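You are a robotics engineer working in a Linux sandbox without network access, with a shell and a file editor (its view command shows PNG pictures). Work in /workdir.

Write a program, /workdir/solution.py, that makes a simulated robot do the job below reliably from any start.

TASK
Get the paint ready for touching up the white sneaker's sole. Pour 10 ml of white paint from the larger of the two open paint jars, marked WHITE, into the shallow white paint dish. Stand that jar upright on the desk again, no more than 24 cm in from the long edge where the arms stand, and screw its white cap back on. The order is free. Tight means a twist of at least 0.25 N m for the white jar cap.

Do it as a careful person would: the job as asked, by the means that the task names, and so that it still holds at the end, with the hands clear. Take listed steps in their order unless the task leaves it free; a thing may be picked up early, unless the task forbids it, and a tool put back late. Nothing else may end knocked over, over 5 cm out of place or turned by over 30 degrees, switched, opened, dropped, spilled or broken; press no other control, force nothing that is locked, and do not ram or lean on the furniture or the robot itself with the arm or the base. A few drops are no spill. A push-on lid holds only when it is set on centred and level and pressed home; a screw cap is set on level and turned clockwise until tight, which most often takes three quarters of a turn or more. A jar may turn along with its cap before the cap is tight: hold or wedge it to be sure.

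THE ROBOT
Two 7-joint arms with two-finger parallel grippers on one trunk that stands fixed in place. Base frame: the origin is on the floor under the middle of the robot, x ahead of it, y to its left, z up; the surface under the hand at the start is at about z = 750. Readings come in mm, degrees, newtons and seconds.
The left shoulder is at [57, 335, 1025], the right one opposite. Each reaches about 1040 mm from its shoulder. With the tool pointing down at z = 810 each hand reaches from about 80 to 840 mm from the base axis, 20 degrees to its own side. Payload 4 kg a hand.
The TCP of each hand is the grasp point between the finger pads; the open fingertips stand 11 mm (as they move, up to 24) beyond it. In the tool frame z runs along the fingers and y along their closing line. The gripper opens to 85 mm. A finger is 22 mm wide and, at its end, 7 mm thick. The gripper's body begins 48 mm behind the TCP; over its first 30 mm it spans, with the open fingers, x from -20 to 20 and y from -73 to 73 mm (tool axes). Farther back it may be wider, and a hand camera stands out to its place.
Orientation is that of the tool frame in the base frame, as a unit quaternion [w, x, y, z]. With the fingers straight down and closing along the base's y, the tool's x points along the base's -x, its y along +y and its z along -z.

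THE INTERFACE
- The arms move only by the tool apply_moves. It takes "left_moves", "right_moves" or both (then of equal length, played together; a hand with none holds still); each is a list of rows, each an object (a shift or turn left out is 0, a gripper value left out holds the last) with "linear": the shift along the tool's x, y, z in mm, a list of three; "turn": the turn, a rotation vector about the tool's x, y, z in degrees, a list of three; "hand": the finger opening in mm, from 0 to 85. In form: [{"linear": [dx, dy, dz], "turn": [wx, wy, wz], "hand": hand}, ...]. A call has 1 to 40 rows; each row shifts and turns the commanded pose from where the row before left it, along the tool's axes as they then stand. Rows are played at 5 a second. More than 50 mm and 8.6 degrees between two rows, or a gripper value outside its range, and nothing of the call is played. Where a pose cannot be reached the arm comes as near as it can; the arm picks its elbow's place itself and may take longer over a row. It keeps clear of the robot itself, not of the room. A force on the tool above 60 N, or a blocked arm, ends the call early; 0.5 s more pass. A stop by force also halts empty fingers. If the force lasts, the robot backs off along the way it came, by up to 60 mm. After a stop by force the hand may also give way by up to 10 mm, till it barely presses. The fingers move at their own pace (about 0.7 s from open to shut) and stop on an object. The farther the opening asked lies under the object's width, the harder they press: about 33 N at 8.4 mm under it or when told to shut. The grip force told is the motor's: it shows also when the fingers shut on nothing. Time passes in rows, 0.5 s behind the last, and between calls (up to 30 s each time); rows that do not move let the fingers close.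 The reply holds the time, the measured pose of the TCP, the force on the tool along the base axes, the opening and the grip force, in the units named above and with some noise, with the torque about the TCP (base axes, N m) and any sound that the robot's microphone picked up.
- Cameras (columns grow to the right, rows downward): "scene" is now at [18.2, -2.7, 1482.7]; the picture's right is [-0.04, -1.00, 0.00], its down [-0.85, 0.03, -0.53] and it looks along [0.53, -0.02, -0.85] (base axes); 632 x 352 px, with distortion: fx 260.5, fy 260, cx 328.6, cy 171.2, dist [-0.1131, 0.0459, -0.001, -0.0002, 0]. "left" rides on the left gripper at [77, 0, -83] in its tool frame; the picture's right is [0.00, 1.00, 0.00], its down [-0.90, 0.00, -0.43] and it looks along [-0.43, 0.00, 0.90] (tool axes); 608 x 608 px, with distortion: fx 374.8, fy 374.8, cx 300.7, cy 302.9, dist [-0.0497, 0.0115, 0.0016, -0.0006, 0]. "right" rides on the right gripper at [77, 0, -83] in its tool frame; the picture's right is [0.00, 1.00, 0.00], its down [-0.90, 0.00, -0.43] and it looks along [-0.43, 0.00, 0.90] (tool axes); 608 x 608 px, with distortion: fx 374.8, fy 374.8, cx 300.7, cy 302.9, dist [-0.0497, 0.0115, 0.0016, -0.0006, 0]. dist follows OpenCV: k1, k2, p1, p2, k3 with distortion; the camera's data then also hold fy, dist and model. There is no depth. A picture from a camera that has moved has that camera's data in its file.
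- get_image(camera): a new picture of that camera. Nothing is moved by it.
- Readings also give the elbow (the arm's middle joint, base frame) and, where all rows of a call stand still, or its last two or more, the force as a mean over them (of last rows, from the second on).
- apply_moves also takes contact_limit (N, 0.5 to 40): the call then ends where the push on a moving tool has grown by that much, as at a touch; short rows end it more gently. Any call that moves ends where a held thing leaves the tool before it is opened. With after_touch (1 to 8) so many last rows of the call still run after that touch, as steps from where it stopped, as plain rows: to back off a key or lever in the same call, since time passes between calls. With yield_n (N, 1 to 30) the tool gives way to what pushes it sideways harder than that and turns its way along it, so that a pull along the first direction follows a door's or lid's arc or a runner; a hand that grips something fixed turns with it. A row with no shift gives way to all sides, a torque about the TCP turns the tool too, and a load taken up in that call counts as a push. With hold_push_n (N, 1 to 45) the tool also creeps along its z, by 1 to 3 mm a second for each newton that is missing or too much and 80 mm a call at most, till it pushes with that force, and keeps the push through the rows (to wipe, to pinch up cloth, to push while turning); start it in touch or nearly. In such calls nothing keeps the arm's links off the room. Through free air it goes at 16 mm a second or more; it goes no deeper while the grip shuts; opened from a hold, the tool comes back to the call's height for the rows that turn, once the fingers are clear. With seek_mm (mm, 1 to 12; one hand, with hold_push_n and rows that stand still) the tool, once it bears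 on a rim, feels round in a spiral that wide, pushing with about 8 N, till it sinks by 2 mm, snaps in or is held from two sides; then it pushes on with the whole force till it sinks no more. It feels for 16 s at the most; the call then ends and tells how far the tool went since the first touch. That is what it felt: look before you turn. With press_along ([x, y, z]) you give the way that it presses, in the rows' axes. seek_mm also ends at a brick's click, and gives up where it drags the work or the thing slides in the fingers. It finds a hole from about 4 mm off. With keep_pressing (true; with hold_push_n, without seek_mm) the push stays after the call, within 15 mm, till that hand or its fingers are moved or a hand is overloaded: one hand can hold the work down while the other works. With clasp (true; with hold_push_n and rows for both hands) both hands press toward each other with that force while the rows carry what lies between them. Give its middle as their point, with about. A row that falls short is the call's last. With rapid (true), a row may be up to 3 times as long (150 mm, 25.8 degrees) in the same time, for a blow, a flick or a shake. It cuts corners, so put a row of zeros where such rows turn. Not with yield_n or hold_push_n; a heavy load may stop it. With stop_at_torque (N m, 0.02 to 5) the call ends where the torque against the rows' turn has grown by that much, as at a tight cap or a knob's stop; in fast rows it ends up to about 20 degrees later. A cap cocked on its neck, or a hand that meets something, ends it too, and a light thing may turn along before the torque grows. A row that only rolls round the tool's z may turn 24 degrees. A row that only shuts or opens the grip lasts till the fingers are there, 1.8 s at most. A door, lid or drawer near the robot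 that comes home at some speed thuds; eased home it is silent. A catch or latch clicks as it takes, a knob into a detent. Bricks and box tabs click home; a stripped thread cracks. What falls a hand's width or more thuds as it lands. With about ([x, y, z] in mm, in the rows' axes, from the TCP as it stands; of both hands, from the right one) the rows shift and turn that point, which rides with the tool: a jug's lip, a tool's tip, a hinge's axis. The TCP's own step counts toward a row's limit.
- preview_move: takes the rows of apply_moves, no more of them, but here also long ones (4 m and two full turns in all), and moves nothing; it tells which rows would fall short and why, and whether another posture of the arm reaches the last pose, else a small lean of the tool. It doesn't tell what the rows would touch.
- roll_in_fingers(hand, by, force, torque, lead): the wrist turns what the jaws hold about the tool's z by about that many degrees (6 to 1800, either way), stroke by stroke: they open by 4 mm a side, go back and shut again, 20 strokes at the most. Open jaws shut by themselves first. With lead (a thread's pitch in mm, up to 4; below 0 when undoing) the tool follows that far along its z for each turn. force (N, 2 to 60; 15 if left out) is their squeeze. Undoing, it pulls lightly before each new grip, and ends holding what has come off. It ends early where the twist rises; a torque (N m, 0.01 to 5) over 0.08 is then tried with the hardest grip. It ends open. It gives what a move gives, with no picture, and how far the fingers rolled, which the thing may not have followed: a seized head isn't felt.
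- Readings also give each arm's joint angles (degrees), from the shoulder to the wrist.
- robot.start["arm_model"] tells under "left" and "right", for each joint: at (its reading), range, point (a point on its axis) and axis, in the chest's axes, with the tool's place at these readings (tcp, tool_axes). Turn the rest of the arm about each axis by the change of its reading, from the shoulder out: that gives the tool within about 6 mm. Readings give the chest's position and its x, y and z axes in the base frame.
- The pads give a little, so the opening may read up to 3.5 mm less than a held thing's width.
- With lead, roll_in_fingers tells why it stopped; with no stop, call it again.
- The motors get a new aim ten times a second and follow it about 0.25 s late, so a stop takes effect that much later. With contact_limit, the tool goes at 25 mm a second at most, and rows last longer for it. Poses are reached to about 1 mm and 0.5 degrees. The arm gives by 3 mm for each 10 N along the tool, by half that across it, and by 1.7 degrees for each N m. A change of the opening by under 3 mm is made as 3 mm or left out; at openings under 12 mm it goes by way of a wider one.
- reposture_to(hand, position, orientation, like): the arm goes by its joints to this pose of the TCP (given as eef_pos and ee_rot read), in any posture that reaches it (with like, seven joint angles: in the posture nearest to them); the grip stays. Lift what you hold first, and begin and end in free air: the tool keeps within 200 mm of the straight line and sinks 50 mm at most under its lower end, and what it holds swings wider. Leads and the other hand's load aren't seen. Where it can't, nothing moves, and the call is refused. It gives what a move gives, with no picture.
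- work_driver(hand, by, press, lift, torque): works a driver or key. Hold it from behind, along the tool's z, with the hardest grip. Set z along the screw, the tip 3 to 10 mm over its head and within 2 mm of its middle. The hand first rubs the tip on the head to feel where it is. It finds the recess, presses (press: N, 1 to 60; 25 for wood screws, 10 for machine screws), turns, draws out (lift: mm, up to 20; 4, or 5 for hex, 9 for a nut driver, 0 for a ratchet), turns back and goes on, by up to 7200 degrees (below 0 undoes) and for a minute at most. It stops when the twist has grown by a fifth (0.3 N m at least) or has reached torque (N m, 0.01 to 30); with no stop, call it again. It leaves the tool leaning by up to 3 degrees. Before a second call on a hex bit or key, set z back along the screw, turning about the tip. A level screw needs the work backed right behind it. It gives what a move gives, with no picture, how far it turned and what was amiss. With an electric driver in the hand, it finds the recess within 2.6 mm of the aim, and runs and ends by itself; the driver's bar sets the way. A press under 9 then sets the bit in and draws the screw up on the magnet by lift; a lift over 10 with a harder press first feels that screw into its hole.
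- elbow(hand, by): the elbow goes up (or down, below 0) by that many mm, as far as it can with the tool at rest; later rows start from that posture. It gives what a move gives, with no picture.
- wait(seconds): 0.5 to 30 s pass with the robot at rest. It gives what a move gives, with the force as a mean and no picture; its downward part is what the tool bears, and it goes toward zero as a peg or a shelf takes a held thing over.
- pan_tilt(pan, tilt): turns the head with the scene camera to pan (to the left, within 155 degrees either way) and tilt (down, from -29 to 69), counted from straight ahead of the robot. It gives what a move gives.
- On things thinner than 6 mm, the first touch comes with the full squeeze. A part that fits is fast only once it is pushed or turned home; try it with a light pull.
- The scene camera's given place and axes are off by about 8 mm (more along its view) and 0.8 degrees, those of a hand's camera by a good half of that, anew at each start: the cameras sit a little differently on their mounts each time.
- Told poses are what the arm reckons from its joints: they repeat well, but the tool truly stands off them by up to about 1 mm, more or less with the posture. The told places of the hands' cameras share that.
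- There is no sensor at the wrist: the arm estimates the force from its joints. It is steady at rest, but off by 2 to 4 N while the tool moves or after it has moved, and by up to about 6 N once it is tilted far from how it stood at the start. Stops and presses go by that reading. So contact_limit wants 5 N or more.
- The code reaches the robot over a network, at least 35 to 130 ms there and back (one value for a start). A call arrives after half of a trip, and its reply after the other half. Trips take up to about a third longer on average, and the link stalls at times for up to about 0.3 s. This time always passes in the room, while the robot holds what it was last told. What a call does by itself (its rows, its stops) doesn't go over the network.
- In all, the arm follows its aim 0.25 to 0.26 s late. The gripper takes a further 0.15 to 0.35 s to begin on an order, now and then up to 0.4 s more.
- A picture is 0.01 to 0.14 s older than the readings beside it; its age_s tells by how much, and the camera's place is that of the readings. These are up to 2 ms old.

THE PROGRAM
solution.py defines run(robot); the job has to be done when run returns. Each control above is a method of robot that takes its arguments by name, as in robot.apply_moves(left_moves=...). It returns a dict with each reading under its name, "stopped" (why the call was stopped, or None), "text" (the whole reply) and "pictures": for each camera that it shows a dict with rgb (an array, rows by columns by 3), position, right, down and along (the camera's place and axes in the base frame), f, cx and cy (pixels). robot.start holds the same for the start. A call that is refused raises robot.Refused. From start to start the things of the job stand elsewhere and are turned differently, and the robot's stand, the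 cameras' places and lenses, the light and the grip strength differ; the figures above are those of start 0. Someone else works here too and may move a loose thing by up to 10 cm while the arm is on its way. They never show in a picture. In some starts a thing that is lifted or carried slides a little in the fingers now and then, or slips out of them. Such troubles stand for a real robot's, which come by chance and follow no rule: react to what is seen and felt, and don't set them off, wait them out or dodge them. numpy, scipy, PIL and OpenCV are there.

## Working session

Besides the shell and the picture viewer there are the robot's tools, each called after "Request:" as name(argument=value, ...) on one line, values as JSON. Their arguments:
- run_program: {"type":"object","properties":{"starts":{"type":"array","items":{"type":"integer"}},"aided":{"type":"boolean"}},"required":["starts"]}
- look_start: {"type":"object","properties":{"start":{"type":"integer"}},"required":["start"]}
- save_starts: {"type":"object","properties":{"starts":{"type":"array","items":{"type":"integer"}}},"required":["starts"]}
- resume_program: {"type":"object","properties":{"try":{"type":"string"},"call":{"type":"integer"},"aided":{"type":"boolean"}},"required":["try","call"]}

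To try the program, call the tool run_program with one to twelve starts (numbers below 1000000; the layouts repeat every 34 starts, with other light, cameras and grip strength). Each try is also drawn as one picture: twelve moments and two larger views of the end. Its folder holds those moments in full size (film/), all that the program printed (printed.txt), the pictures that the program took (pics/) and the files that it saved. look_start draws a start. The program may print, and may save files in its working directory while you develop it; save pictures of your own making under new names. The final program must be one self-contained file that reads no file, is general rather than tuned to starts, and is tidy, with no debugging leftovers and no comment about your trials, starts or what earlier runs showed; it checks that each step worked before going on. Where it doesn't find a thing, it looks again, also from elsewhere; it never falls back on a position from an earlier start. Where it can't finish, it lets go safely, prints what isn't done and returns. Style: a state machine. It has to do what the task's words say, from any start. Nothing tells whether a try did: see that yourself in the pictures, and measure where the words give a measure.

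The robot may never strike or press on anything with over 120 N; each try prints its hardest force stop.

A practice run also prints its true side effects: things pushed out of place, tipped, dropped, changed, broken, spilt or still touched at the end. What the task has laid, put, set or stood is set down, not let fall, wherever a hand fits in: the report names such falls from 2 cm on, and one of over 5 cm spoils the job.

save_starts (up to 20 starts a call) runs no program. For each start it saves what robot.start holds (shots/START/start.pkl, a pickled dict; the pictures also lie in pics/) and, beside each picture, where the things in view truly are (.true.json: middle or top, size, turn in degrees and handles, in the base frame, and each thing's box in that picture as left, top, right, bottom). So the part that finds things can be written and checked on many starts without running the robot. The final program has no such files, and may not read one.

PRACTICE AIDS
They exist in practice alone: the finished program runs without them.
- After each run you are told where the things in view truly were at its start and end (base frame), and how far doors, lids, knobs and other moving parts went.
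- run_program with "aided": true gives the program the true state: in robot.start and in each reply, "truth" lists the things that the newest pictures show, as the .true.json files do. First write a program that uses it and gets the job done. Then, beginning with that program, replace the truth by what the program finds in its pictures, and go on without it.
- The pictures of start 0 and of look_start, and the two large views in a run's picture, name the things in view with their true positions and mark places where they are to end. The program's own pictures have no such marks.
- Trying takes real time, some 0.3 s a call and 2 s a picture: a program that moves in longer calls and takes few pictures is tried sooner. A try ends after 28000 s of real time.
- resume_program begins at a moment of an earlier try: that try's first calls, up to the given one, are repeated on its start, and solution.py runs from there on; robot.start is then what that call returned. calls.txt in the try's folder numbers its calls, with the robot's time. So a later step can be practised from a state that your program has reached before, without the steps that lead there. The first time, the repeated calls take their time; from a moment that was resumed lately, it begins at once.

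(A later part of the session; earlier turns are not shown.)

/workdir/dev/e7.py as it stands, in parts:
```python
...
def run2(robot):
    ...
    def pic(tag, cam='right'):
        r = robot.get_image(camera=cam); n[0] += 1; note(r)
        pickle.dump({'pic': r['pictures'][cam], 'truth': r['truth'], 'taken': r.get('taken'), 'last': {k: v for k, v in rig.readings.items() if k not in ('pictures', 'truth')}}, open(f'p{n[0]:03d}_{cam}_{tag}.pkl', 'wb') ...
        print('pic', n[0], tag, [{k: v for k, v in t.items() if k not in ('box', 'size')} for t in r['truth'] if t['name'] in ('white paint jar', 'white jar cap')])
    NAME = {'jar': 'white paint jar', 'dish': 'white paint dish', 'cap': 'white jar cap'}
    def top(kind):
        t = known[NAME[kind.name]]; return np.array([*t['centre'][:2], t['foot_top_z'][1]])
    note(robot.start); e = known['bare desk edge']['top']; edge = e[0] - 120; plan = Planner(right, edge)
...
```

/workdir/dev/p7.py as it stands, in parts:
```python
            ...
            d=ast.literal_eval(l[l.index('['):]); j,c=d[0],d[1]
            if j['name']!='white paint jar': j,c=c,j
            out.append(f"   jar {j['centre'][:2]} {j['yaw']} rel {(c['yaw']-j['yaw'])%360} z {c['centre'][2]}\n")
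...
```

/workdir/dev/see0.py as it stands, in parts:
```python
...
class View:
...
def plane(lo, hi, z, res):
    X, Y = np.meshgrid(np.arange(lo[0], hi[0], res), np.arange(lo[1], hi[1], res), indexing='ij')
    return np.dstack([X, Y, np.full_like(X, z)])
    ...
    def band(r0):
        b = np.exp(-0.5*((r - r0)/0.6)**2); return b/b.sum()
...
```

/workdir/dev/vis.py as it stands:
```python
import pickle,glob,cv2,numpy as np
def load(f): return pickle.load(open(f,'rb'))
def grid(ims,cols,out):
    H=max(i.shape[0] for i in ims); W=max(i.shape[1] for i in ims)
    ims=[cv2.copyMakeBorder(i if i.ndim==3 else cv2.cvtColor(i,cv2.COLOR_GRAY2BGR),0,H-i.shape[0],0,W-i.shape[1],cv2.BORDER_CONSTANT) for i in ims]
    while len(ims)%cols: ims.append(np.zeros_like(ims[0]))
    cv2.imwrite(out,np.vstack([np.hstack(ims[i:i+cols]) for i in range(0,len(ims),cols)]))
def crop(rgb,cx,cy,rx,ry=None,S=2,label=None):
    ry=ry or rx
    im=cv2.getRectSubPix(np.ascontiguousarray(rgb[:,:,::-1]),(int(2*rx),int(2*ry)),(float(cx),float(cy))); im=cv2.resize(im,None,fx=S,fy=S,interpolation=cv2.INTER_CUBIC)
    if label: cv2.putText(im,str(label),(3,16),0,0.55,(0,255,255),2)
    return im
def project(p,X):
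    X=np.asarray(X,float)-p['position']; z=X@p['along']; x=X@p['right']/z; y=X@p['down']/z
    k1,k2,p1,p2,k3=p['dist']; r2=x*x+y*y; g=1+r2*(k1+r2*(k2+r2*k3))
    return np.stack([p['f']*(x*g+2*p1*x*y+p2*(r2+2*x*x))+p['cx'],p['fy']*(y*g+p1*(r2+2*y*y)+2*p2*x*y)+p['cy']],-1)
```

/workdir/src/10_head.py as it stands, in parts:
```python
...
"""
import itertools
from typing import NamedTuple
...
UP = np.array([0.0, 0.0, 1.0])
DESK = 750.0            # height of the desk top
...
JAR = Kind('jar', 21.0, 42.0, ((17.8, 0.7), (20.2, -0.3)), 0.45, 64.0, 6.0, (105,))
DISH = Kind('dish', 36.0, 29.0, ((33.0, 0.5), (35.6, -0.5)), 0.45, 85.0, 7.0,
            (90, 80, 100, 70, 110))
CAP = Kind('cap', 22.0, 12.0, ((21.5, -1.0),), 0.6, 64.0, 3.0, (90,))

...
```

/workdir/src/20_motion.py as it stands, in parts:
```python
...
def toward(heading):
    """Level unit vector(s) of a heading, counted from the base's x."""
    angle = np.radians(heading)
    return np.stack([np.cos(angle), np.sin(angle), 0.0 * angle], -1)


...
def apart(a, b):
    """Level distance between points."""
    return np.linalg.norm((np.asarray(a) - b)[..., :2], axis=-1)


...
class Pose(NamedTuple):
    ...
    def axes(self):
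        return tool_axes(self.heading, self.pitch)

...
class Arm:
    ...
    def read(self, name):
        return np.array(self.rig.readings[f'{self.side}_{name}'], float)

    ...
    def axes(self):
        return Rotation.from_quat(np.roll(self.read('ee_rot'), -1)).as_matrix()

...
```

```bash
cd /workdir/runs && grep -v '^ *$' 012_start0/printed.txt | sed -n '22,75p' | grep -v '^TOTAL\|free' | sed "s/'name': //g; s/'foot_top_z'//g; s/ J \[.*//; s/'centre'://g; s/white paint //; s/white jar //" | cut -c1-175; echo;  grep -v '^ *$' 012_start27/printed.txt | sed -n '26,60p' | grep -v '^TOTAL\|free\|before' | sed "s/'name': //g; s/'foot_top_z'//g; s/ J \[.*//; s/'centre'://g; s/white paint //; s/white jar //" | cut -c1-175
```

```text
pic 8 jarwithcap [{'jar',  [301.0, 43.0, 771.0], 'yaw': -163.0, 'tilt': 0, : [750.0, 792.0]}, {'cap',  [287.0, 63.0, 859.0], 'yaw': 171.0, 'tilt': 0, : [853.0, 865.0]}]
31.2 apply r n4 [301.5  43.  825.4] -55.0 90.1 w 43.7 32.6 F [2.2, 2.1, -0.3] T [-0.3, 0.34, 0.14] LT [-0.13, -0.03, 0.21] LF [-2.4, -2.9, -0.8]
pic 9 above [{'jar',  [301.0, 43.0, 771.0], 'yaw': -163.0, 'tilt': 0, : [750.0, 792.0]}, {'cap',  [302.0, 43.0, 804.0], 'yaw': 170.0, 'tilt': 0, : [798.0, 810.0]}]
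34.2 apply r n11 [300.6  43.  813.5] -55.0 90.1 w 43.7 33.6 F [3.6, 3.2, -0.7] T [-0.46, 0.6, 0.05] LT [0.02, 0.01, 0.23] LF [-1.8, -3.2, -0.7]
pic 10 touch [{'jar',  [301.0, 43.0, 771.0], 'yaw': -163.0, 'tilt': 1, : [750.0, 792.0]}, {'cap',  [301.0, 43.0, 792.0], 'yaw': 170.0, 'tilt': 1, : [785.0, 798.0]}]
36.8 apply r n10 [301.8  43.7 812.6] 245.1 90.2 w 43.7 33.0 F [0.4, -3.0, 6.1] T [0.16, 0.33, 0.12] LT [-0.16, -0.16, 0.37] LF [-1.3, -2.1, -0.5]
38.4 apply r n1 [301.7  43.4 812.8] 245.1 90.1 w 54.3 0.0 F [1.8, -1.5, -0.1] T [0.22, 0.18, 0.08] LT [-0.09, 0.22, 0.14] LF [-2.8, -3.3, -0.3]
39.8 apply r n4 [301.8  42.9 811.4] -55.2 89.8 w 54.9 0.1 F [2.3, -0.8, 3.1] T [0.1, 0.35, 0.03] LT [0.11, 0.16, 0.17] LF [-2.4, -1.7, 0.7]
41.8 apply r n1 [301.1  43.4 810. ] -55.2 89.9 w 43.9 32.6 F [0.4, -0.8, 4.0] T [0.09, 0.36, 0.01] LT [-0.01, 0.09, 0.29] LF [-1.0, -3.0, 0.2]
44.4 apply r n10 [301.5  43.3 809.5] 244.8 90.1 w 43.9 32.9 F [1.2, -0.4, 6.7] T [-0.08, 0.32, 0.12] LT [0.03, 0.06, 0.21] LF [-1.3, -2.3, 0.2]
45.8 apply r n1 [301.8  42.7 809.6] 244.7 90.0 w 53.6 0.1 F [3.7, 0.5, 0.4] T [-0.12, 0.26, 0.03] LT [0.2, 0.07, 0.16] LF [-4.1, -2.5, 0.5]
47.2 apply r n4 [305.9  38.3 807.6] -55.7 89.8 w 54.1 0.4 F [7.1, -8.7, 1.8] T [-0.06, -0.01, -0.27] LT [-0.12, -0.19, 0.46] LF [-8.4, 5.6, 0.7]
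48.9 apply r n1 [304.2  39.3 809.4] -55.5 89.5 w 42.9 32.7 F [4.5, -8.0, 4.3] T [-0.06, 0.05, 0.05] LT [-0.06, 0.16, 0.22] LF [-5.5, 5.3, 1.0]
51.5 apply r n10 [299.5  39.4 808.5] 245.4 89.5 w 42.9 32.7 F [-2.4, -8.1, 5.4] T [-0.05, -0.02, 0.13] LT [0.04, 0.26, 0.26] LF [-0.7, 4.9, 2.8]
53.5 apply r n1 [298.4  38.2 808.9] 245.9 89.2 w 54.1 0.0 F [1.1, -1.5, -0.1] T [0.29, 0.24, 0.06] LT [0.28, 0.14, 0.34] LF [-2.3, -2.1, 0.2]
54.9 apply r n4 [306.7  38.9 807.7] -56.9 89.5 w 54.3 1.0 F [6.7, -7.8, 1.2] T [-0.19, -0.17, -0.28] LT [-0.1, -0.14, 0.67] LF [-8.4, 6.5, -0.2]
56.8 apply r n1 [304.6  38.8 809.4] -56.3 89.6 w 43.7 32.6 F [4.2, -7.7, 4.6] T [-0.34, 0.05, 0.09] LT [-0.14, 0.06, 0.29] LF [-6.5, 6.6, 0.1]
59.4 apply r n10 [299.5  39.3 808.7] 244.3 89.6 w 43.2 32.1 F [-2.8, -7.7, 4.5] T [-0.1, -0.03, 0.16] LT [-0.22, 0.16, 0.36] LF [-1.5, 6.3, 1.3]
61.4 apply r n1 [298.8  37.8 809. ] 244.8 89.5 w 54.1 0.1 F [0.4, -1.5, 0.1] T [0.13, -0.08, 0.07] LT [-0.06, 0.14, 0.28] LF [-3.5, -0.3, -0.4]
62.8 apply r n4 [306.1  38.4 807.7] -57.1 89.5 w 54.3 0.3 F [8.1, -6.3, 0.2] T [-0.29, 0.2, -0.33] LT [-0.03, -0.06, 0.52] LF [-7.6, 5.9, -0.7]
64.7 apply r n1 [304.4  38.9 809. ] -56.8 89.7 w 43.9 33.0 F [5.9, -7.2, 3.8] T [-0.12, 0.26, -0.08] LT [-0.01, 0.06, 0.38] LF [-5.8, 6.1, -0.6]
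66.1 apply r n4 [304.   38.5 809.2] -60.4 89.6 w 43.9 32.7 F [5.9, -8.4, 3.6] T [-0.11, 0.41, 0.2] LT [-0.23, 0.05, 0.2] LF [-5.9, 6.9, -0.5]
pic 11 stroke [{'jar',  [300.0, 46.0, 771.0], 'yaw': -163.0, 'tilt': 1, : [750.0, 793.0]}, {'cap',  [300.0, 46.0, 790.0], 'yaw': -70.0, 'tilt': 1, : [783.0, 796.0]}]
67.6 apply r n4 [304.1  38.5 809.2] -64.3 89.4 w 43.9 33.0 F [5.3, -9.1, 3.1] T [-0.06, 0.22, 0.28] LT [-0.33, 0.29, 0.17] LF [-5.3, 7.4, -0.3]
pic 12 stroke [{'jar',  [300.0, 46.0, 771.0], 'yaw': -164.0, 'tilt': 1, : [750.0, 793.0]}, {'cap',  [300.0, 47.0, 790.0], 'yaw': -74.0, 'tilt': 1, : [783.0, 796.0]}]
69.1 apply r n4 [303.7  38.4 809.1] -68.1 89.5 w 43.9 32.3 F [4.2, -9.9, 3.1] T [0.01, 0.25, 0.18] LT [-0.32, 0.26, 0.09] LF [-4.7, 7.4, -0.5]
pic 13 stroke [{'jar',  [300.0, 47.0, 771.0], 'yaw': -163.0, 'tilt': 1, : [750.0, 793.0]}, {'cap',  [301.0, 47.0, 789.0], 'yaw': -77.0, 'tilt': 1, : [783.0, 796.0]}]
70.6 apply r n4 [303.1  38.7 809.1] -71.7 89.4 w 43.9 33.1 F [3.0, -9.0, 2.8] T [-0.11, 0.16, 0.4] LT [-0.17, 0.21, -0.08] LF [-4.3, 8.0, -0.3]
pic 14 stroke [{'jar',  [301.0, 47.0, 771.0], 'yaw': -164.0, 'tilt': 1, : [750.0, 793.0]}, {'cap',  [301.0, 47.0, 790.0], 'yaw': -81.0, 'tilt': 1, : [783.0, 796.0]}]
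72.0 apply r n4 [302.5  39.3 809.1] -75.8 89.7 w 43.7 31.0 F [2.1, -8.2, 4.8] T [0.08, 0.12, 0.45] LT [-0.02, 0.25, -0.11] LF [-3.4, 7.3, 0.0]
pic 15 stroke [{'jar',  [301.0, 47.0, 771.0], 'yaw': -164.0, 'tilt': 1, : [750.0, 793.0]}, {'cap',  [301.0, 47.0, 790.0], 'yaw': -82.0, 'tilt': 1, : [783.0, 796.0]}]
73.6 apply r n4 [302.   40.  809.1] -79.6 89.7 w 43.2 31.6 F [2.2, -8.0, 3.6] T [0.09, 0.28, 0.42] LT [-0.01, 0.15, -0.01] LF [-3.3, 6.5, 0.2]
pic 16 stroke [{'jar',  [301.0, 46.0, 771.0], 'yaw': -164.0, 'tilt': 1, : [750.0, 793.0]}, {'cap',  [301.0, 47.0, 790.0], 'yaw': -83.0, 'tilt': 1, : [783.0, 796.0]}]
75.0 apply r n4 [301.5  40.4 809.2] -83.4 89.8 w 43.2 30.6 F [1.1, -7.5, 3.9] T [-0.05, 0.27, 0.71] LT [0.06, 0.19, -0.54] LF [-2.2, 5.6, 0.2]
pic 17 stroke [{'jar',  [301.0, 46.0, 771.0], 'yaw': -164.0, 'tilt': 1, : [750.0, 793.0]}, {'cap',  [301.0, 46.0, 790.0], 'yaw': -84.0, 'tilt': 1, : [783.0, 796.0]}]
76.5 apply r n4 [301.3  40.2 809. ] -87.6 89.8 w 43.2 30.5 F [1.5, -7.5, 4.7] T [0.09, 0.32, 0.47] LT [-0.05, 0.24, -0.15] LF [-2.6, 5.2, 0.3]
pic 18 stroke [{'jar',  [301.0, 46.0, 771.0], 'yaw': -164.0, 'tilt': 1, : [750.0, 793.0]}, {'cap',  [301.0, 46.0, 789.0], 'yaw': -89.0, 'tilt': 1, : [783.0, 796.0]}]
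78.0 apply r n4 [300.9  40.1 809. ] -91.3 89.7 w 43.2 30.4 F [1.7, -8.0, 5.1] T [0.13, 0.38, 0.55] LT [-0.1, 0.18, -0.34] LF [-2.1, 5.1, 0.4]

pic 10 touch [{'jar',  [256.0, 172.0, 771.0], 'yaw': 58.0, 'tilt': 0, : [750.0, 792.0]}, {'cap',  [256.0, 172.0, 791.0], 'yaw': 150.0, 'tilt': 0, : [785.0, 797.0]}]
47.6 apply r n10 [256.5 172.5 812.6] 235.2 90.2 w 42.8 29.3 F [-0.8, 0.2, 5.6] T [-0.38, 0.38, 0.17] LT [0.27, -0.21, 0.19] LF [-1.5, 0.8, 1.6]
pic 11 stroke [{'jar',  [256.0, 172.0, 771.0], 'yaw': 58.0, 'tilt': 0, : [750.0, 792.0]}, {'cap',  [256.0, 172.0, 791.0], 'yaw': 80.0, 'tilt': 0, : [785.0, 797.0]}]
49.3 apply r n1 [256.4 172.3 812.6] 235.3 90.2 w 54.0 0.1 F [0.0, 1.9, 0.2] T [-0.31, 0.36, 0.13] LT [0.21, -0.21, 0.25] LF [-2.3, 0.3, 1.4]
50.9 apply r n4 [255.8 173.2 810.9] -55.2 90.2 w 54.0 0.1 F [-1.2, 0.7, 2.3] T [-0.09, 0.18, 0.09] LT [0.15, -0.21, 0.27] LF [-1.7, 1.2, 1.5]
52.6 apply r n1 [256.2 172.5 810.2] -55.4 90.1 w 43.6 29.9 F [0.5, 1.0, 2.5] T [-0.19, 0.52, 0.2] LT [0.25, -0.11, 0.02] LF [-0.7, 1.5, 2.3]
55.2 apply r n10 [256.6 172.5 809.4] 234.8 90.1 w 43.6 30.0 F [1.3, -0.6, 5.6] T [-0.14, 0.24, 0.22] LT [0.24, -0.13, -0.01] LF [-0.4, 1.9, 2.1]
pic 12 stroke [{'jar',  [256.0, 172.0, 771.0], 'yaw': 58.0, 'tilt': 0, : [750.0, 792.0]}, {'cap',  [256.0, 172.0, 790.0], 'yaw': 10.0, 'tilt': 0, : [784.0, 796.0]}]
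57.0 apply r n1 [256.9 172.  809.5] 234.8 90.0 w 54.5 0.1 F [1.5, -1.1, -0.1] T [-0.08, 0.15, 0.17] LT [0.29, -0.24, 0.25] LF [-4.0, 1.8, 2.6]
58.5 apply r n4 [261.8 168.  807.1] -55.9 89.6 w 54.8 0.3 F [5.1, -6.8, 0.6] T [-0.19, -0.18, -0.28] LT [0.12, -0.25, 0.23] LF [-6.3, 7.0, 2.4]
60.4 apply r n1 [259.7 169.6 808.8] -55.3 89.9 w 44.0 29.6 F [3.7, -6.0, 4.3] T [-0.22, 0.06, 0.06] LT [0.2, -0.2, 0.16] LF [-5.3, 6.8, 2.5]
63.0 apply r n10 [253.7 169.6 808.2] 235.3 89.7 w 44.0 29.8 F [-1.5, -4.7, 5.4] T [-0.34, 0.14, 0.08] LT [0.16, -0.07, 0.17] LF [-0.2, 6.5, 4.4]
pic 13 stroke [{'jar',  [258.0, 175.0, 771.0], 'yaw': 58.0, 'tilt': 0, : [750.0, 792.0]}, {'cap',  [258.0, 175.0, 790.0], 'yaw': -62.0, 'tilt': 1, : [783.0, 796.0]}]
65.3 apply r n1 [253.6 168.5 808.7] 235.5 89.6 w 54.0 0.1 F [1.5, 1.1, 0.1] T [-0.37, 0.16, 0.02] LT [0.21, -0.24, 0.25] LF [-3.5, 1.0, 1.8]
66.9 apply r n4 [261.4 168.4 807.2] -56.5 89.4 w 54.0 0.5 F [4.1, -5.6, 0.9] T [-0.4, -0.02, -0.17] LT [0.2, -0.3, 0.41] LF [-6.9, 8.6, 3.3]
68.6 apply r n1 [259.6 169.8 809.3] -55.9 89.6 w 43.6 29.9 F [3.6, -3.9, 4.2] T [-0.57, 0.08, 0.09] LT [0.48, -0.2, 0.13] LF [-5.1, 7.3, 4.8]
72.0 apply r n10 [254.6 171.2 808.9] 239.3 90.2 w 42.8 28.1 F [-0.5, -0.2, -0.2] T [0.16, -0.2, -0.03] LT [0.04, -0.16, 0.4] LF [-2.2, 1.8, 1.7]
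pic 14 stroke [{'jar',  [257.0, 175.0, 771.0], 'yaw': 57.0, 'tilt': 1, : [750.0, 793.0]}, {'cap',  [257.0, 175.0, 789.0], 'yaw': -121.0, 'tilt': 1, : [783.0, 796.0]}]
73.3 apply r n3 [254.7 171.2 808.9] 239.2 90.2 w 42.8 27.9 F [-0.7, 0.5, -0.1] T [0.15, -0.22, -0.02] LT [0.12, -0.15, 0.39] LF [-2.2, 0.5, 2.3]
   still [np.float64(0.42), np.float64(-0.02)]
74.5 apply r n1 [255.3 170.8 808.4] 239.7 90.2 w 54.0 0.0 F [1.3, -0.1, -0.9] T [-0.02, -0.23, 0.12] LT [-0.01, -0.22, 0.2] LF [-4.4, 2.9, 1.9]
pic 15 stroke [{'jar',  [257.0, 175.0, 772.0], 'yaw': 56.0, 'tilt': 1, : [750.0, 793.0]}, {'cap',  [257.0, 175.0, 790.0], 'yaw': -122.0, 'tilt': 1, : [783.0, 796.0]}]
75.8 apply r n1 [254.5 171.  809.3] 239.7 90.2 w 64.0 0.0 F [-0.1, -0.7, 1.5] T [-0.06, -0.09, 0.25] LT [0.2, -0.27, 0.22] LF [-3.5, 0.9, 2.3]
76.8 apply r n2 [254.  171.2 888.8] 239.7 90.1 w 64.0 0.1 F [-0.4, 0.9, -0.7] T [-0.15, 0.25, -0.04] LT [0.13, -0.26, 0.35] LF [-3.8, -0.1, 1.5]
pic 16 capped [{'jar',  [257.0, 175.0, 771.0], 'yaw': 56.0, 'tilt': 1, : [750.0, 793.0]}, {'cap',  [257.0, 175.0, 789.0], 'yaw': -122.0, 'tilt': 1, : [783.0, 796.0]}]
pic 17 capped [{'jar',  [257.0, 175.0, 771.0], 'yaw': 56.0, 'tilt': 1, : [750.0, 793.0]}, {'cap',  [257.0, 175.0, 789.0], 'yaw': -122.0, 'tilt': 1, : [783.0, 796.0]}]
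```

```bash
cd /workdir/dev && cat > b1.py <<'EOF'
from vis import *
import sys
NAME = {'jar': 'white paint jar', 'dish': 'white paint dish', 'cap': 'white jar cap'}
ims=[]
for s in (0,8,32,33):
    for tag,k,R in (('004_right_cal','cap',75),('005_right_cal','cap',75),('006_right_cal','cap',75),('predish','dish',110),('prejar','jar',75),('gripcap','cap',110),('heldcap','cap',110)):
        f=sorted(glob.glob(f'../runs/010_start{s}/p*{tag}.pkl'))
        if not f: ims.append(np.zeros((10,10,3),np.uint8)); continue
        d=load(f[0]); t=[t for t in d['truth'] if t['name']==NAME[k]][0]
        uv=project(d['pic'],[*t['centre'][:2],t['foot_top_z'][1]])
        ims.append(crop(d['pic']['rgb'],*uv,R,S=110/R,label=f'{s} {tag[-7:]}'))
grid(ims,7,'../v/m.png')
EOF
python b1.py
```

```text
(no output)
```

View /workdir/v/m.png

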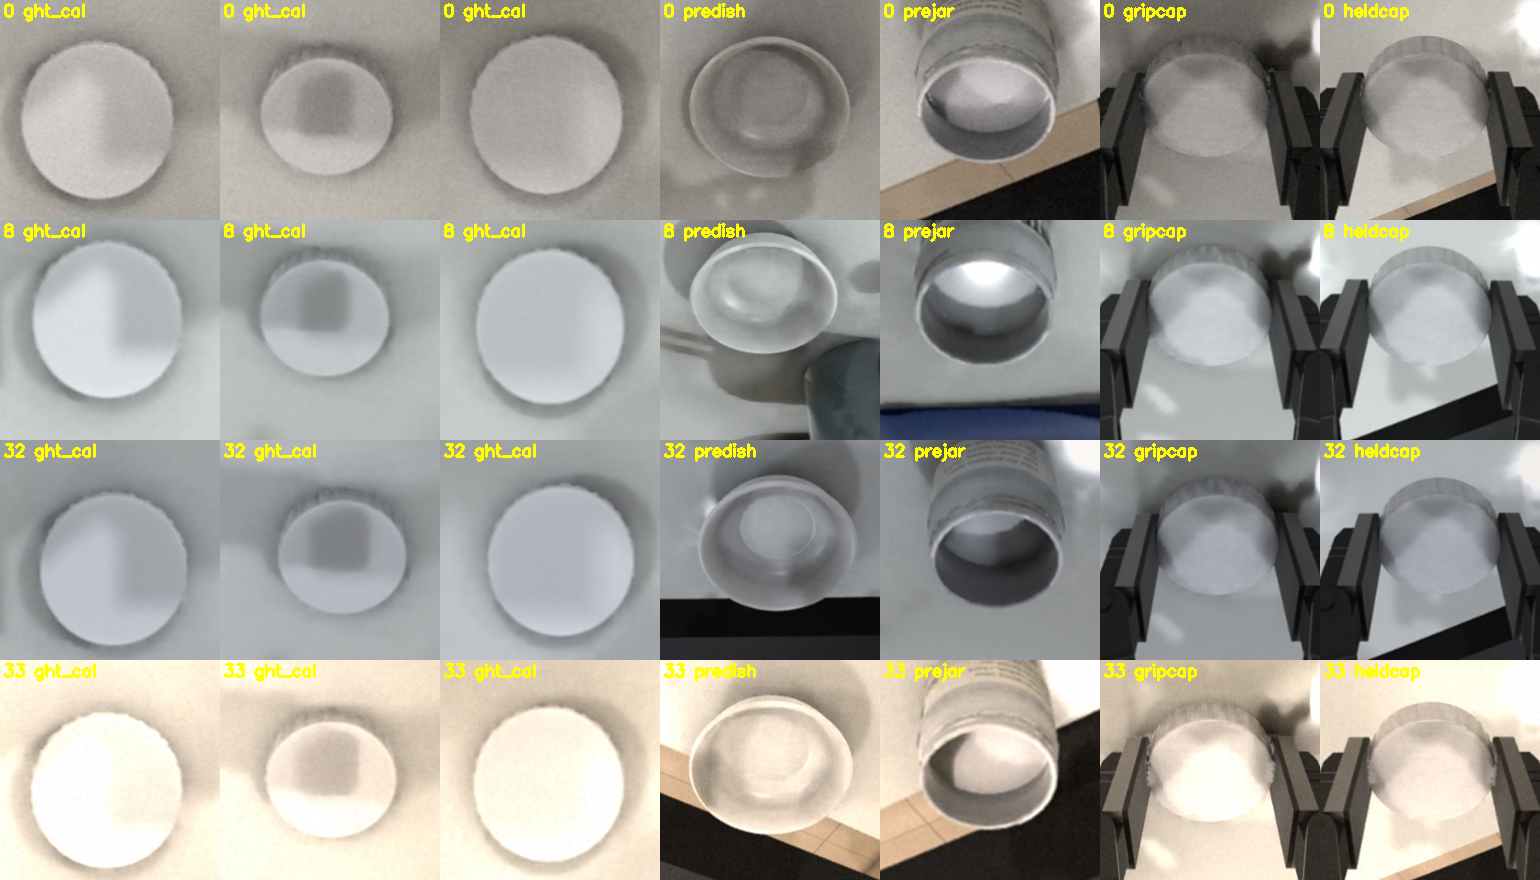

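```bash
cd /workdir && python - <<'EOF'
import json,glob,collections
N={}
for f in glob.glob('shots/13/pics/*.true.json')+glob.glob('shots/0/pics/*.true.json'):
    for t in json.load(open(f))['things']:
        if any(w in t['name'] for w in ('jar','dish','cup','tin','lid','tape','cap','palette')): N[t['name']]=(t.get('centre'),t.get('size'))
for k,v in N.items(): print(k,v)
EOF
cat > src/30_vision.py <<'EOF'


# ---------------------------------------------------------------- seeing

def frame_with(normal):
    """Rows x, y, z of a frame whose z is `normal`, turned least from the base frame."""
    return Rotation.align_vectors([normal], [UP])[0].as_matrix().T


def sheet(centre, frame, half, step):
    """Grid of points in the plane through `centre` spanned by `frame`'s first two rows."""
    a, b = (np.arange(-round(h / step), round(h / step) + 1) * step for h in half)
    return centre + a[:, None, None] * frame[0] + b[None, :, None] * frame[1]


class View:
    """A picture. `mount` corrects the camera's told place (3 shifts, 3 turns)."""

    def __init__(self, picture, mount):
        self.picture = picture
        told = np.array([picture[axis] for axis in ('right', 'down', 'along')], float)
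        self.position = picture['position'] + mount[:3] @ told
        self.axes = Rotation.from_rotvec(mount[3:], degrees=True).as_matrix() @ told

    @functools.cached_property
    def rgb(self):
        return np.asarray(self.picture['rgb'], np.float32)

    @functools.cached_property
    def shade(self):
        """Logarithm of the brightness, whose steps hardly depend on the light."""
        return cv2.GaussianBlur(np.log(self.rgb.mean(2) + 10.0), (0, 0), 0.6)

    def local(self, points):
        return (points - self.position) @ self.axes.T

    def sample(self, image, points):
        """What `image` shows at a grid of points; NaN outside the picture."""
        lens, local = self.picture, self.local(points)
        x, y = (np.clip(local[..., i] / np.maximum(local[..., 2], 1.0), -1.5, 1.5) for i in (0, 1))
        k1, k2, p1, p2, k3 = lens['dist']
        r2 = x * x + y * y
        gain = 1.0 + r2 * (k1 + r2 * (k2 + r2 * k3))
        u = lens['f'] * (x * gain + 2 * p1 * x * y + p2 * (r2 + 2 * x * x)) + lens['cx']
        v = lens['fy'] * (y * gain + 2 * p2 * x * y + p1 * (r2 + 2 * y * y)) + lens['cy']
        return cv2.remap(image, u.astype(np.float32), v.astype(np.float32), cv2.INTER_LINEAR,
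                         borderValue=(np.nan,) * 3)

    def cast(self, points, centre, normal):
        """Where the lines of sight through `points` meet a plane."""
        rays = points - self.position
        return self.position + rays * ((centre - self.position) @ normal / (rays @ normal))[..., None]


def rim_scores(view, kind, centre, frame, half):
    """How well each point within `half` of `centre` does as the top centre of `kind`."""
    rim = int(kind.radius) + 4
    points = sheet(centre, frame, np.add(half, rim), 1.0)
    slope = np.nan_to_num(np.gradient(cv2.GaussianBlur(view.sample(view.shade, points), (3, 3), 0.6)))
    slope /= np.sqrt((slope ** 2).sum(0) + 0.012 ** 2)
    offsets = np.mgrid[-rim:rim + 1, -rim:rim + 1]
    distance = np.hypot(*offsets) + 1e-6
    bands = [np.exp(-0.5 * ((distance - radius) / 0.6) ** 2) for radius, _ in kind.edges]
    ring = sum(weight * band / band.sum() for band, (_, weight) in zip(bands, kind.edges))
    scores = sum(cv2.filter2D(s, -1, ring * o / distance) for s, o in zip(slope, offsets))
    if len(kind.edges) == 1:    # a closed top is plain inside its edge
        inside = distance < kind.radius - 4.0
        scores -= 0.8 * cv2.filter2D((slope ** 2).sum(0), -1, inside / inside.sum())
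    return scores[rim:-rim, rim:-rim], points[rim:-rim, rim:-rim]


def is_white(view, kind, top):
    """Whether the thing at `top` is bright and has the colour of the desk around it."""
    inner, around = (np.nanmedian(view.sample(view.rgb, sheet(top, np.eye(3), (h, h), h / 10)), (0, 1))
                     for h in (0.7 * kind.radius, 90.0))
    ratio = np.log((inner + 10.0) / (around + 10.0))
    return np.ptp(ratio) < 0.2 and ratio.mean() > -1.0


def spot(view, kind, centre, half, level=DESK):
    """(score, top centre) of the best `kind` standing within `half` of `centre`, or None."""
    centre = np.array([*centre[:2], level + kind.height])
    scores, points = rim_scores(view, kind, centre, np.eye(3), half)
    while scores.max() >= kind.score:
        best = np.unravel_index(scores.argmax(), scores.shape)
        if is_white(view, kind, points[best]):
            return scores[best], points[best]
        scores[apart(points, points[best]) < kind.radius] = -1.0
    return None


def fit_rim(view, kind, top, normal=UP, shifts=np.eye(3)[:2], hinge=None):
    """Refine the top centre along `shifts`, and the normal about `hinge` if one is given."""
    radius = np.mean([radius for radius, _ in kind.edges])
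    spokes = toward(np.arange(0.0, 360.0, 4.0))

    def changed(change):
        turn = Rotation.from_rotvec(change[-1] * (UP if hinge is None else hinge), degrees=True)
        return top + change[:-1] @ shifts, turn.apply(normal)

    def misses(change):
        centre, up = changed(change)
        miss = np.linalg.norm(view.cast(rim, centre, up) - centre, axis=1) - radius
        return np.r_[weights * miss, 0.01 * change]

    for reach in (2.5, 1.5, 1.0):
        out = spokes @ frame_with(normal)
        tries = np.linspace(-reach, reach, 41)
        response = 0.0
        for edge, weight in kind.edges:
            inner, outer = (view.sample(view.shade, top + (edge + tries + side)[:, None, None] * out)
                            for side in (-0.5, 0.5))
            step = np.nan_to_num(outer - inner)
            response = response + weight * np.sign(step) * np.log1p(np.abs(step) / 0.03)
        rim = top + (radius + tries[response.argmax(0)])[:, None] * out
        weights = np.clip(response.max(0) / 0.5, 0.0, 1.0)
        fit = optimize.least_squares(misses, np.zeros(len(shifts) + 1), loss='cauchy', f_scale=0.3)
        top, normal = changed(fit.x)
    return top, normal


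def find_held(view, kind, top, normal, axes):
    """Top centre and normal of the held `kind`, which may have slid in the fingers."""
    front, closing, along = axes.T
    best = (-1.0,)
    for tilt, sunk in itertools.product(range(-15, 16, 3), np.arange(-9.0, 22.0, 1.5)):
        up = Rotation.from_rotvec(tilt * closing, degrees=True).apply(normal)
        frame = np.array([np.cross(closing, up), closing])
        scores, points = rim_scores(view, kind, top - sunk * normal, frame, (22, 2))
        if scores.max() > best[0]:
            best = scores.max(), points.reshape(-1, 3)[scores.argmax()], up
    if best[0] < 0.8 * kind.score:
        return None
    return fit_rim(view, kind, *best[1:], shifts=np.eye(3), hinge=closing)


def calibrate(sightings, height):
    """Camera mount, the thing's place and the worst miss, from (view, seen top) pairs."""
    def misses(unknown):
        top = np.array([*unknown[6:], height])
        rows = []
        for view, seen in sightings:
            seen = view.local(seen)
            ray = seen / np.linalg.norm(seen)
            miss = View(view.picture, unknown[:6]).local(top) - seen
            rows.append(miss - ray * (miss @ ray) * (1.0 - min(1.0, (120.0 / seen[2]) ** 2)))
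        return np.r_[np.ravel(rows), unknown[:6] / (8.0, 8.0, 10.0, 1.0, 1.0, 1.0)]

    fit = optimize.least_squares(misses, np.r_[np.zeros(6), sightings[-1][1][:2]])
    return fit.x[:6], np.array([*fit.x[6:], height]), np.abs(fit.fun[:-6]).max()


def find_edge(views):
    """Where, along x, the bright desk begins."""
    rows = []
    for view in views:
        points = sheet(np.array([250.0, view.position[1], DESK]), np.eye(3), (110, 220), 1.0)
        shade = view.sample(view.shade, points)
        rows.append(np.nan_to_num(np.minimum(shade[4:] - shade[:-4], 0.5)).mean(1))
    steps = np.mean(rows, 0)
    if steps.max() < 0.15:
        return None
    return np.average(points[2:-2, 0, 0], weights=steps > 0.8 * steps.max())
EOF
sed -i 's/^import itertools/import functools\nimport itertools/' src/10_head.py
cat > dev/sol.py <<'EOF'
import glob as _g
for _f in sorted(_g.glob('/workdir/src/*.py')): exec(compile(open(_f).read(), _f, 'exec'))
EOF
cd dev && cat > b2.py <<'EOF'
from vis import *
from sol import *
import time
NAME = {'jar': 'white paint jar', 'dish': 'white paint dish', 'cap': 'white jar cap'}
def true(d,k):
    t=[t for t in d['truth'] if t['name']==NAME[k.name]]
    return np.array([*t[0]['centre'][:2],t[0]['foot_top_z'][0]+k.height]) if t else None
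def mount_of(s,run='010',quiet=True):
    F=sorted(glob.glob(f'../runs/{run}_start{s}/p*.pkl')); S=[]
    for f in F[1:7]:
        d=load(f); v=View(d['pic'],np.zeros(6)); t=true(d,CAP)
        if t is None: continue
        r=spot(v,CAP,t,(30,30))
        if r is None: print('none',f); continue
        top,_=fit_rim(v,CAP,r[1],shifts=np.eye(3)); S.append((v,top))
        if not quiet: print('  ',round(r[0],2),np.round(top-t,1))
    m,p,e=calibrate(S,762.)
    if not quiet: print(s,'mount',np.round(m,2),'cap',np.round(p-t,2),'worst',round(e,2),'edge',find_edge([View(load(f)['pic'],m) for f in F[:2]]))
    return m
if __name__=='__main__':
  for s in (0,8,12,24,32,33):
    m=mount_of(s,quiet=False)
    for f in sorted(glob.glob(f'../runs/010_start{s}/p*right*.pkl')):
        tag=f.split('_')[-1][:-4]
        for k in (JAR,DISH,CAP):
            if tag in ('pre'+k.name,'put'+k.name):
                d=load(f); v=View(d['pic'],m); t=true(d,k)
                if t is None: continue
                r=spot(v,k,t,(30,30),t[2]-k.height)
                if r is None: print('   ',tag,'NONE'); continue
                print('   ',tag,round(r[0],2),np.round(fit_rim(v,k,r[1])[0]-t,1),np.round(fit_rim(v,k,r[1],shifts=np.eye(3))[0]-t,1))
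EOF
python b2.py
```

```text
white paint jar ([301.0, 43.0, 771.0], [42.0, 42.0, 42.0])
white paint dish ([396.0, -76.0, 764.0], [72.0, 70.0, 29.0])
rinsing cup ([546.0, -213.0, 793.0], [68.0, 66.0, 85.0])
black jar cap ([536.0, 272.0, 789.0], [44.0, 43.0, 12.0])
yellow jar cap ([534.0, 196.0, 789.0], [44.0, 43.0, 12.0])
red jar cap ([597.0, 216.0, 789.0], [44.0, 43.0, 12.0])
green jar cap ([660.0, 228.0, 789.0], [44.0, 43.0, 12.0])
black paint jar ([536.0, 272.0, 771.0], [42.0, 42.0, 42.0])
yellow paint jar ([534.0, 196.0, 771.0], [42.0, 42.0, 42.0])
open wax tin ([590.0, -345.0, 760.0], [74.0, 74.0, 20.0])
red paint jar ([597.0, 216.0, 771.0], [42.0, 42.0, 42.0])
white jar cap ([380.0, 180.0, 756.0], [44.0, 43.0, 12.0])
green paint jar ([660.0, 228.0, 771.0], [42.0, 42.0, 42.0])
   0.86 [ 1.5 -2.  -4.5]
   0.88 [ 2.4 -4.  -5.6]
none ../runs/010_start0/p004_right_cal.pkl
none ../runs/010_start0/p005_right_cal.pkl
none ../runs/010_start0/p006_right_cal.pkl
none ../runs/010_start0/p007_right_cal.pkl
0 mount [-1.16 -0.13 -4.05 -0.07  0.12 -0.02] cap [-0.91 -4.42  0.  ] worst 0.27 edge 256.5
    predish 0.7 [-2.5  0.1  0. ] [-2.   0.4  1.3]
    putdish 0.87 [-2.7 -2.   0. ] [-3.1 -0.4  2.4]
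    prejar 0.61 [0.3 3.  0. ] [ 0.2  3.  -0.1]
    putjar 0.58 [4.  0.6 0. ] [ 4.  -0.   0.7]
    precap 0.83 [1.1 1.6 0. ] [-0.   2.2 -2.5]
    predish 0.84 [-3.4 -1.6  0. ] [-2.9 -0.7  2.2]
    putdish 0.76 [-3.   0.4  0. ] [-2.7  0.7  1. ]
   0.91 [-0.2 -0.1 -9.4]
   0.93 [-1.6  0.  -9.2]
none ../runs/010_start8/p004_right_cal.pkl
none ../runs/010_start8/p005_right_cal.pkl
none ../runs/010_start8/p006_right_cal.pkl
none ../runs/010_start8/p007_right_cal.pkl
8 mount [ 1.3   3.01 -6.42  0.12 -0.2  -0.01] cap [0.19 2.04 0.  ] worst 0.24 edge 206.0
    predish 0.85 [-6.2  9.3  0. ] [-7.2 10.3  1.3]
    predish 0.86 [-1.4  1.1  0. ] [-1.9  1.8  1.1]
    predish 0.82 [-1.4  1.4  0. ] [-2.2  1.9  1.1]
    putdish 0.82 [0.2 0.8 0. ] [-0.2  2.1  1.5]
    prejar NONE
    putjar 0.48 [ 0.3 -1.   0. ] [0.2 0.4 1.8]
    precap 0.93 [-1.2 -1.   0. ] [-2.1 -0.6 -2.2]
    predish 0.79 [-0.3  1.3  0. ] [0.  2.3 1.4]
    putdish 0.69 [-0.2  1.7  0. ] [-1.4  2.1  1.3]
   0.97 [-0.4  3.9  4.9]
   0.98 [1.7 3.3 1.2]
   0.7 [-2.5  1.9  1.8]
   0.6 [2.4 2.3 3.1]
   0.85 [ 2.6 -2.8  1.9]
   0.71 [ 2.8 -2.9  1.9]
12 mount [-0.86  2.91  3.29 -0.55  0.48  0.33] cap [ 0.19 -0.46  0.  ] worst 0.34 edge 256.0
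    predish 0.57 [-1.   0.3  0. ] [-2.3  0.9  2.9]
   0.97 [-1.8 -1.4  5. ]
   0.97 [-2.  -1.3  4.6]
   0.67 [-2.  -0.9  6.3]
none ../runs/010_start24/p005_right_cal.pkl
   0.77 [ 0.2 -0.5  6.4]
   0.68 [-0.5 -0.4  5.6]
24 mount [-0.15 -1.78  5.93 -0.   -0.13 -0.03] cap [-0.99 -0.69  0.  ] worst 0.35 edge None
    predish 0.68 [-0.9 -0.   0. ] [ 0.2 -0.5  2.7]
    putdish 0.82 [-1.3  1.1  0. ] [-0.8 -1.4  3.2]
   0.92 [  5.9   2.1 -10.9]
   0.94 [ 7.4 -1.6 -8.8]
none ../runs/010_start32/p004_right_cal.pkl
none ../runs/010_start32/p005_right_cal.pkl
none ../runs/010_start32/p006_right_cal.pkl
none ../runs/010_start32/p007_right_cal.pkl
32 mount [-2.52  0.89 -7.5  -0.06  0.2  -0.09] cap [ 3.24 -3.18  0.  ] worst 0.4 edge 209.0
    predish 0.72 [-3.1  0.1  0. ] [-2.1 -0.2  1.5]
    putdish 0.78 [1.2 4.6 0. ] [1.  2.6 2. ]
    prejar 0.59 [ 5.7 -2.7  0. ] [ 4.7 -2.4  1.2]
    putjar 0.61 [ 0.8 -6.1  0. ] [ 0.6 -4.8  1.6]
    precap 0.92 [-1.8  1.3  0. ] [-3.2  2.1 -3. ]
    predish 0.79 [0.5 4.1 0. ] [1.1 2.7 2. ]
    putdish 0.75 [-3.3  1.1  0. ] [-2.3  0.7  1.6]
   0.86 [ 6.7 -4.6  0.6]
   0.94 [ 5.  -5.6 -0.6]
   0.69 [ 7.  -0.9 -3.5]
none ../runs/010_start33/p005_right_cal.pkl
   0.72 [-5.5  0.4 -4.3]
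   0.65 [-6.1  0.2 -5.3]
33 mount [-0.28 -3.49 -6.24 -0.16 -0.34 -0.08] cap [ 0.78 -0.4   0.  ] worst 0.67 edge 256.5
    predish 0.81 [1.9 0.4 0. ] [2.7 0.6 1.3]
    putdish 0.82 [0.9 0.1 0. ] [1.2 1.1 2.3]
    prejar 0.66 [ 0.8 -0.5  0. ] [ 0.4 -0.3 -0.6]
    putjar 0.52 [ 0.3 -0.1  0. ] [ 0.1 -1.9  1.9]
    precap 0.9 [ 0.6 -0.8  0. ] [ 0.6 -0.8 -0. ]
```

```bash
cd /workdir/dev && cat > b2.py <<'EOF'
from vis import *
from sol import *
import time,sys
NAME = {'jar': 'white paint jar', 'dish': 'white paint dish', 'cap': 'white jar cap'}
def true(d,k):
    t=[t for t in d['truth'] if t['name']==NAME[k.name]]
    return np.array([*t[0]['centre'][:2],t[0]['foot_top_z'][0]+k.height]) if t else None
def mount_of(s,run='010',quiet=True,K=CAP):
    F=sorted(glob.glob(f'../runs/{run}_start{s}/p*.pkl')); S=[]
    for f in F[1:7]:
        d=load(f); v=View(d['pic'],np.zeros(6)); t=true(d,K)
        if t is None: continue
        r=max((spot(v,K._replace(score=0.3),t,(30,30),750+l) or (0,) for l in range(-9,10,3)),key=lambda r:r[0])
        if not r[0]: print('none',f); continue
        top,_=fit_rim(v,K,r[1],shifts=np.eye(3)); S.append((v,top))
        if not quiet: print('  ',round(r[0],2),np.round(top-t,1),end='')
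    m,p,e=calibrate(S,762.)
    if not quiet: print('\n',s,'mount',np.round(m,2),'cap',np.round(p-t,2),'worst',round(e,2))
    return m,e
if __name__=='__main__':
  for R in (21.0,21.3,21.6,21.9):
    print(R,[round(mount_of(s,K=CAP._replace(edges=((R,-1.),)))[1],2) for s in (0,8,12,24,32,33)])
  for s in (0,8,12,24,32,33):
    m,_=mount_of(s,quiet=False)
    for f in sorted(glob.glob(f'../runs/010_start{s}/p*right*.pkl')):
        tag=f.split('_')[-1][:-4]
        for k in (JAR,DISH,CAP):
            if tag in ('pre'+k.name,'put'+k.name):
                d=load(f); v=View(d['pic'],m); t=true(d,k)
                if t is None: continue
                r=spot(v,k._replace(score=0.3),t,(30,30),t[2]-k.height)
                if r is None: print('   ',tag,'NONE'); continue
                print('   ',tag,round(r[0],2),np.round(fit_rim(v,k,r[1])[0]-t,1),np.round(fit_rim(v,k,r[1],shifts=np.eye(3))[0]-t,1))
EOF
python b2.py
```

```text
21.0 [np.float64(0.69), np.float64(0.75), np.float64(0.81), np.float64(0.6), np.float64(0.74), np.float64(1.16)]
21.3 [np.float64(0.46), np.float64(0.41), np.float64(0.43), np.float64(0.25), np.float64(0.61), np.float64(0.83)]
21.6 [np.float64(0.58), np.float64(0.56), np.float64(0.28), np.float64(0.42), np.float64(0.76), np.float64(0.72)]
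21.9 [np.float64(0.92), np.float64(0.74), np.float64(0.55), np.float64(0.84), np.float64(0.93), np.float64(0.84)]
   0.87 [ 1.4 -2.1 -4.2]   0.89 [ 2.4 -4.  -5.6]   0.67 [ 4.4 -3.6 -4.3]   0.53 [-1.1 -5.6 -4.7]   0.73 [-3.   1.  -4.6]   0.55 [-4.   0.1 -5.9]
 0 mount [ 3.06 -2.28 -5.92  0.27  0.47 -0.51] cap [ 0.52 -1.47  0.  ] worst 0.56
    predish 0.61 [ 0.3 -0.8  0. ] [ 1.6 -0.4  2.8]
    putdish 0.9 [0.2 0.3 0. ] [0.  1.6 3.9]
    prejar 0.64 [ 0.  -0.7  0. ] [ 0.7 -1.   0.8]
    putjar 0.57 [ 0.7 -1.   0. ] [ 0.7 -2.4  1.6]
    precap 0.85 [ 0.5 -1.6  0. ] [ 0.1 -1.4 -0.9]
    predish 0.88 [-0.5 -0.1  0. ] [0.2 1.3 3.7]
    putdish 0.71 [-0.2 -0.5  0. ] [ 0.9 -0.2  2.4]
   0.96 [-0.1 -0.  -9.6]   0.96 [-1.6  0.  -8.9]   0.67 [-0.8 -0.8 -8.1]   0.57 [-1.7 -1.  -8.9]   0.82 [-1.1 -0.  -8.7]   0.61 [ -1.5   0.6 -10. ]
 8 mount [ 0.7   2.86 -8.12  0.22 -0.08  0.54] cap [-0.82 -0.42  0.  ] worst 0.51
    predish 0.85 [-7.5  9.   0. ] [-8.4 10.7  2.9]
    predish 0.85 [-2.2  0.8  0. ] [-3.4  1.8  2.5]
    predish 0.8 [-2.2  1.1  0. ] [-3.7  1.4  2.5]
    putdish 0.84 [-0.5  1.1  0. ] [-1.3  3.3  2.9]
    prejar 0.48 [-0.1 -0.7  0. ] [ 1.9 -0.9 -1.9]
    putjar 0.47 [-0.6 -1.3  0. ] [-0.8  1.4  3.1]
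    precap 0.94 [-0.8 -0.   0. ] [-1.1  0.1 -0.7]
    predish 0.83 [-0.4  1.   0. ] [-1.1  3.4  2.7]
    putdish 0.67 [-0.3  0.5  0. ] [-3.   1.8  2.7]
   0.97 [-0.4  3.9  4.8]   0.98 [1.7 3.3 1.2]   0.7 [-2.5  1.9  1.8]   0.6 [2.4 2.3 3.1]   0.85 [ 2.6 -2.8  1.9]   0.71 [ 2.8 -2.9  1.9]
 12 mount [-0.85  2.92  3.3  -0.55  0.49  0.33] cap [ 0.19 -0.46  0.  ] worst 0.34
    predish 0.57 [-1.   0.3  0. ] [-1.9  0.8  2. ]
   0.98 [-1.8 -1.4  5.1]   0.98 [-2.  -1.3  4.7]   0.74 [-2.  -0.9  6.3]   0.6 [-1.3 -0.3  6.2]   0.81 [ 0.2 -0.5  6.4]   0.68 [-0.5 -0.4  5.6]
 24 mount [-0.03 -1.96  5.92  0.03 -0.11  0.01] cap [-0.97 -0.8   0.  ] worst 0.35
    predish 0.68 [-0.8 -0.1  0. ] [ 0.3 -0.6  2.7]
    putdish 0.81 [-1.4  1.   0. ] [-0.8 -1.5  3.2]
   0.96 [  5.9   2.  -10.8]   0.97 [ 7.4 -1.6 -8.9]   0.68 [ 7.4  1.1 -8.7]   0.59 [ 4.1 -8.1 -8.8]   0.81 [-5.1 -3.2 -8.4]   0.58 [ -6.4  -3.9 -10.3]
 32 mount [ -2.02  -2.73 -10.84   0.2    0.22  -0.36] cap [ 1.08 -1.14  0.  ] worst 0.7
    predish 0.71 [ 0.9 -0.5  0. ] [ 2.4 -0.6  2.9]
    putdish 0.79 [0.5 1.5 0. ] [ 0.5 -1.6  3.2]
    prejar 0.57 [ 2.4 -1.3  0. ] [ 0.3 -0.9  2.2]
    putjar 0.6 [ 1.2 -2.2  0. ] [ 1.  -0.1  2.7]
    precap 0.94 [ 0.5 -0.5  0. ] [ 0.2 -0.3 -0.8]
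    predish 0.78 [-0.1  1.1  0. ] [ 0.7 -1.7  3.3]
    putdish 0.7 [0.7 0.2 0. ] [2.1 0.3 2.9]
   0.87 [ 6.7 -4.6  0.8]   0.95 [ 5.  -5.7 -0.4]   0.88 [ 7.  -0.9 -3.5]   0.57 [ 0.5 -6.6 -4.1]   0.9 [-5.5  0.4 -4.3]   0.73 [-6.1  0.2 -5.3]
 33 mount [-0.44 -3.41 -6.26 -0.18 -0.35 -0.16] cap [ 0.85 -0.34  0.  ] worst 0.66
    predish 0.82 [1.8 0.4 0. ] [2.7 0.7 1.4]
    putdish 0.83 [0.7 0.1 0. ] [1.1 1.1 2.3]
    prejar 0.65 [ 0.9 -0.4  0. ] [ 0.5 -0.2 -0.5]
    putjar 0.52 [ 0.4 -0.1  0. ] [ 0.3 -1.9  1.9]
    precap 0.89 [ 0.6 -0.7  0. ] [ 0.6 -0.7 -0. ]
```

```bash
cd /workdir/dev && sed -i 's/((21.5, -1.0),), 0.6/((21.4, -1.0),), 0.6/' ../src/10_head.py && cat > b3.py <<'EOF'
from b2 import *
M={s:mount_of(s)[0] for s in (0,8,12,24,32,33)}
pickle.dump(M,open('mounts.pkl','wb'))
for k,R in ((JAR,np.arange(16,23,0.5)),(DISH,np.arange(31,38.5,0.5)),(CAP,np.arange(19,25,0.5))):
    print(k.name,' '*8,' '.join(f'{r:5.1f}' for r in R))
    for tags in (('pre'+k.name,'put'+k.name),('survey',)):
        rows=[]
        for s,m in M.items():
            for f in sorted(glob.glob(f'../runs/010_start{s}/p*right*.pkl')):
                if f.split('_')[-1][:-4] not in tags: continue
                d=load(f); v=View(d['pic'],m); t=true(d,k)
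                if t is None: continue
                r=spot(v,k._replace(score=0.3),t,(4,4),t[2]-k.height)
                if r is None: continue
                top=fit_rim(v,k,r[1])[0]; out=toward(np.arange(0,360,4.))
                a,b=(v.sample(v.shade,top+(R+x)[:,None,None]*out) for x in (-.25,.25)); g=(b-a)/0.5
                if np.isnan(g).any(): continue
                rows.append((g/np.hypot(g,0.03)).mean(1))
        print(f'{tags[0]:8s}{len(rows):3d} ',' '.join(f'{x:5.2f}' for x in np.mean(rows,0))); print(' '*12,' '.join(f'{x:5.2f}' for x in np.std(rows,0)))
EOF
python b3.py
```

```text
jar           16.0  16.5  17.0  17.5  18.0  18.5  19.0  19.5  20.0  20.5  21.0  21.5  22.0  22.5
prejar    8   0.17  0.23  0.49  0.86  0.91  0.84  0.35 -0.21 -0.34 -0.19  0.01  0.05  0.08  0.14
              0.08  0.08  0.11  0.12  0.17  0.19  0.58  0.49  0.31  0.15  0.09  0.10  0.08  0.08
survey   15   0.07  0.39  0.72  0.83  0.82  0.66  0.16 -0.31 -0.50 -0.46 -0.27 -0.06  0.06  0.11
              0.38  0.29  0.14  0.14  0.16  0.19  0.36  0.37  0.30  0.20  0.18  0.18  0.15  0.15
dish           31.0  31.5  32.0  32.5  33.0  33.5  34.0  34.5  35.0  35.5  36.0  36.5  37.0  37.5  38.0
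predish  18   0.35  0.41  0.50  0.61  0.72  0.78  0.70  0.25 -0.44 -0.80 -0.87 -0.68 -0.31 -0.05  0.19
              0.11  0.12  0.09  0.11  0.09  0.06  0.12  0.28  0.25  0.17  0.13  0.20  0.24  0.27  0.21
survey   13   0.52  0.58  0.68  0.75  0.79  0.77  0.61  0.11 -0.46 -0.68 -0.75 -0.73 -0.62 -0.31  0.00
              0.14  0.12  0.07  0.06  0.08  0.11  0.17  0.25  0.32  0.29  0.24  0.23  0.20  0.17  0.16
cap           19.0  19.5  20.0  20.5  21.0  21.5  22.0  22.5  23.0  23.5  24.0  24.5
precap    4   0.05  0.03 -0.35 -0.86 -0.96 -0.97 -0.89 -0.22  0.18  0.28  0.34  0.39
              0.04  0.04  0.08  0.09  0.03  0.02  0.05  0.08  0.03  0.03  0.03  0.05
survey   12  -0.06 -0.35 -0.72 -0.89 -0.95 -0.96 -0.95 -0.86 -0.40  0.22  0.51  0.63
              0.09  0.14  0.16  0.11  0.06  0.04  0.03  0.04  0.15  0.19  0.12  0.09
```

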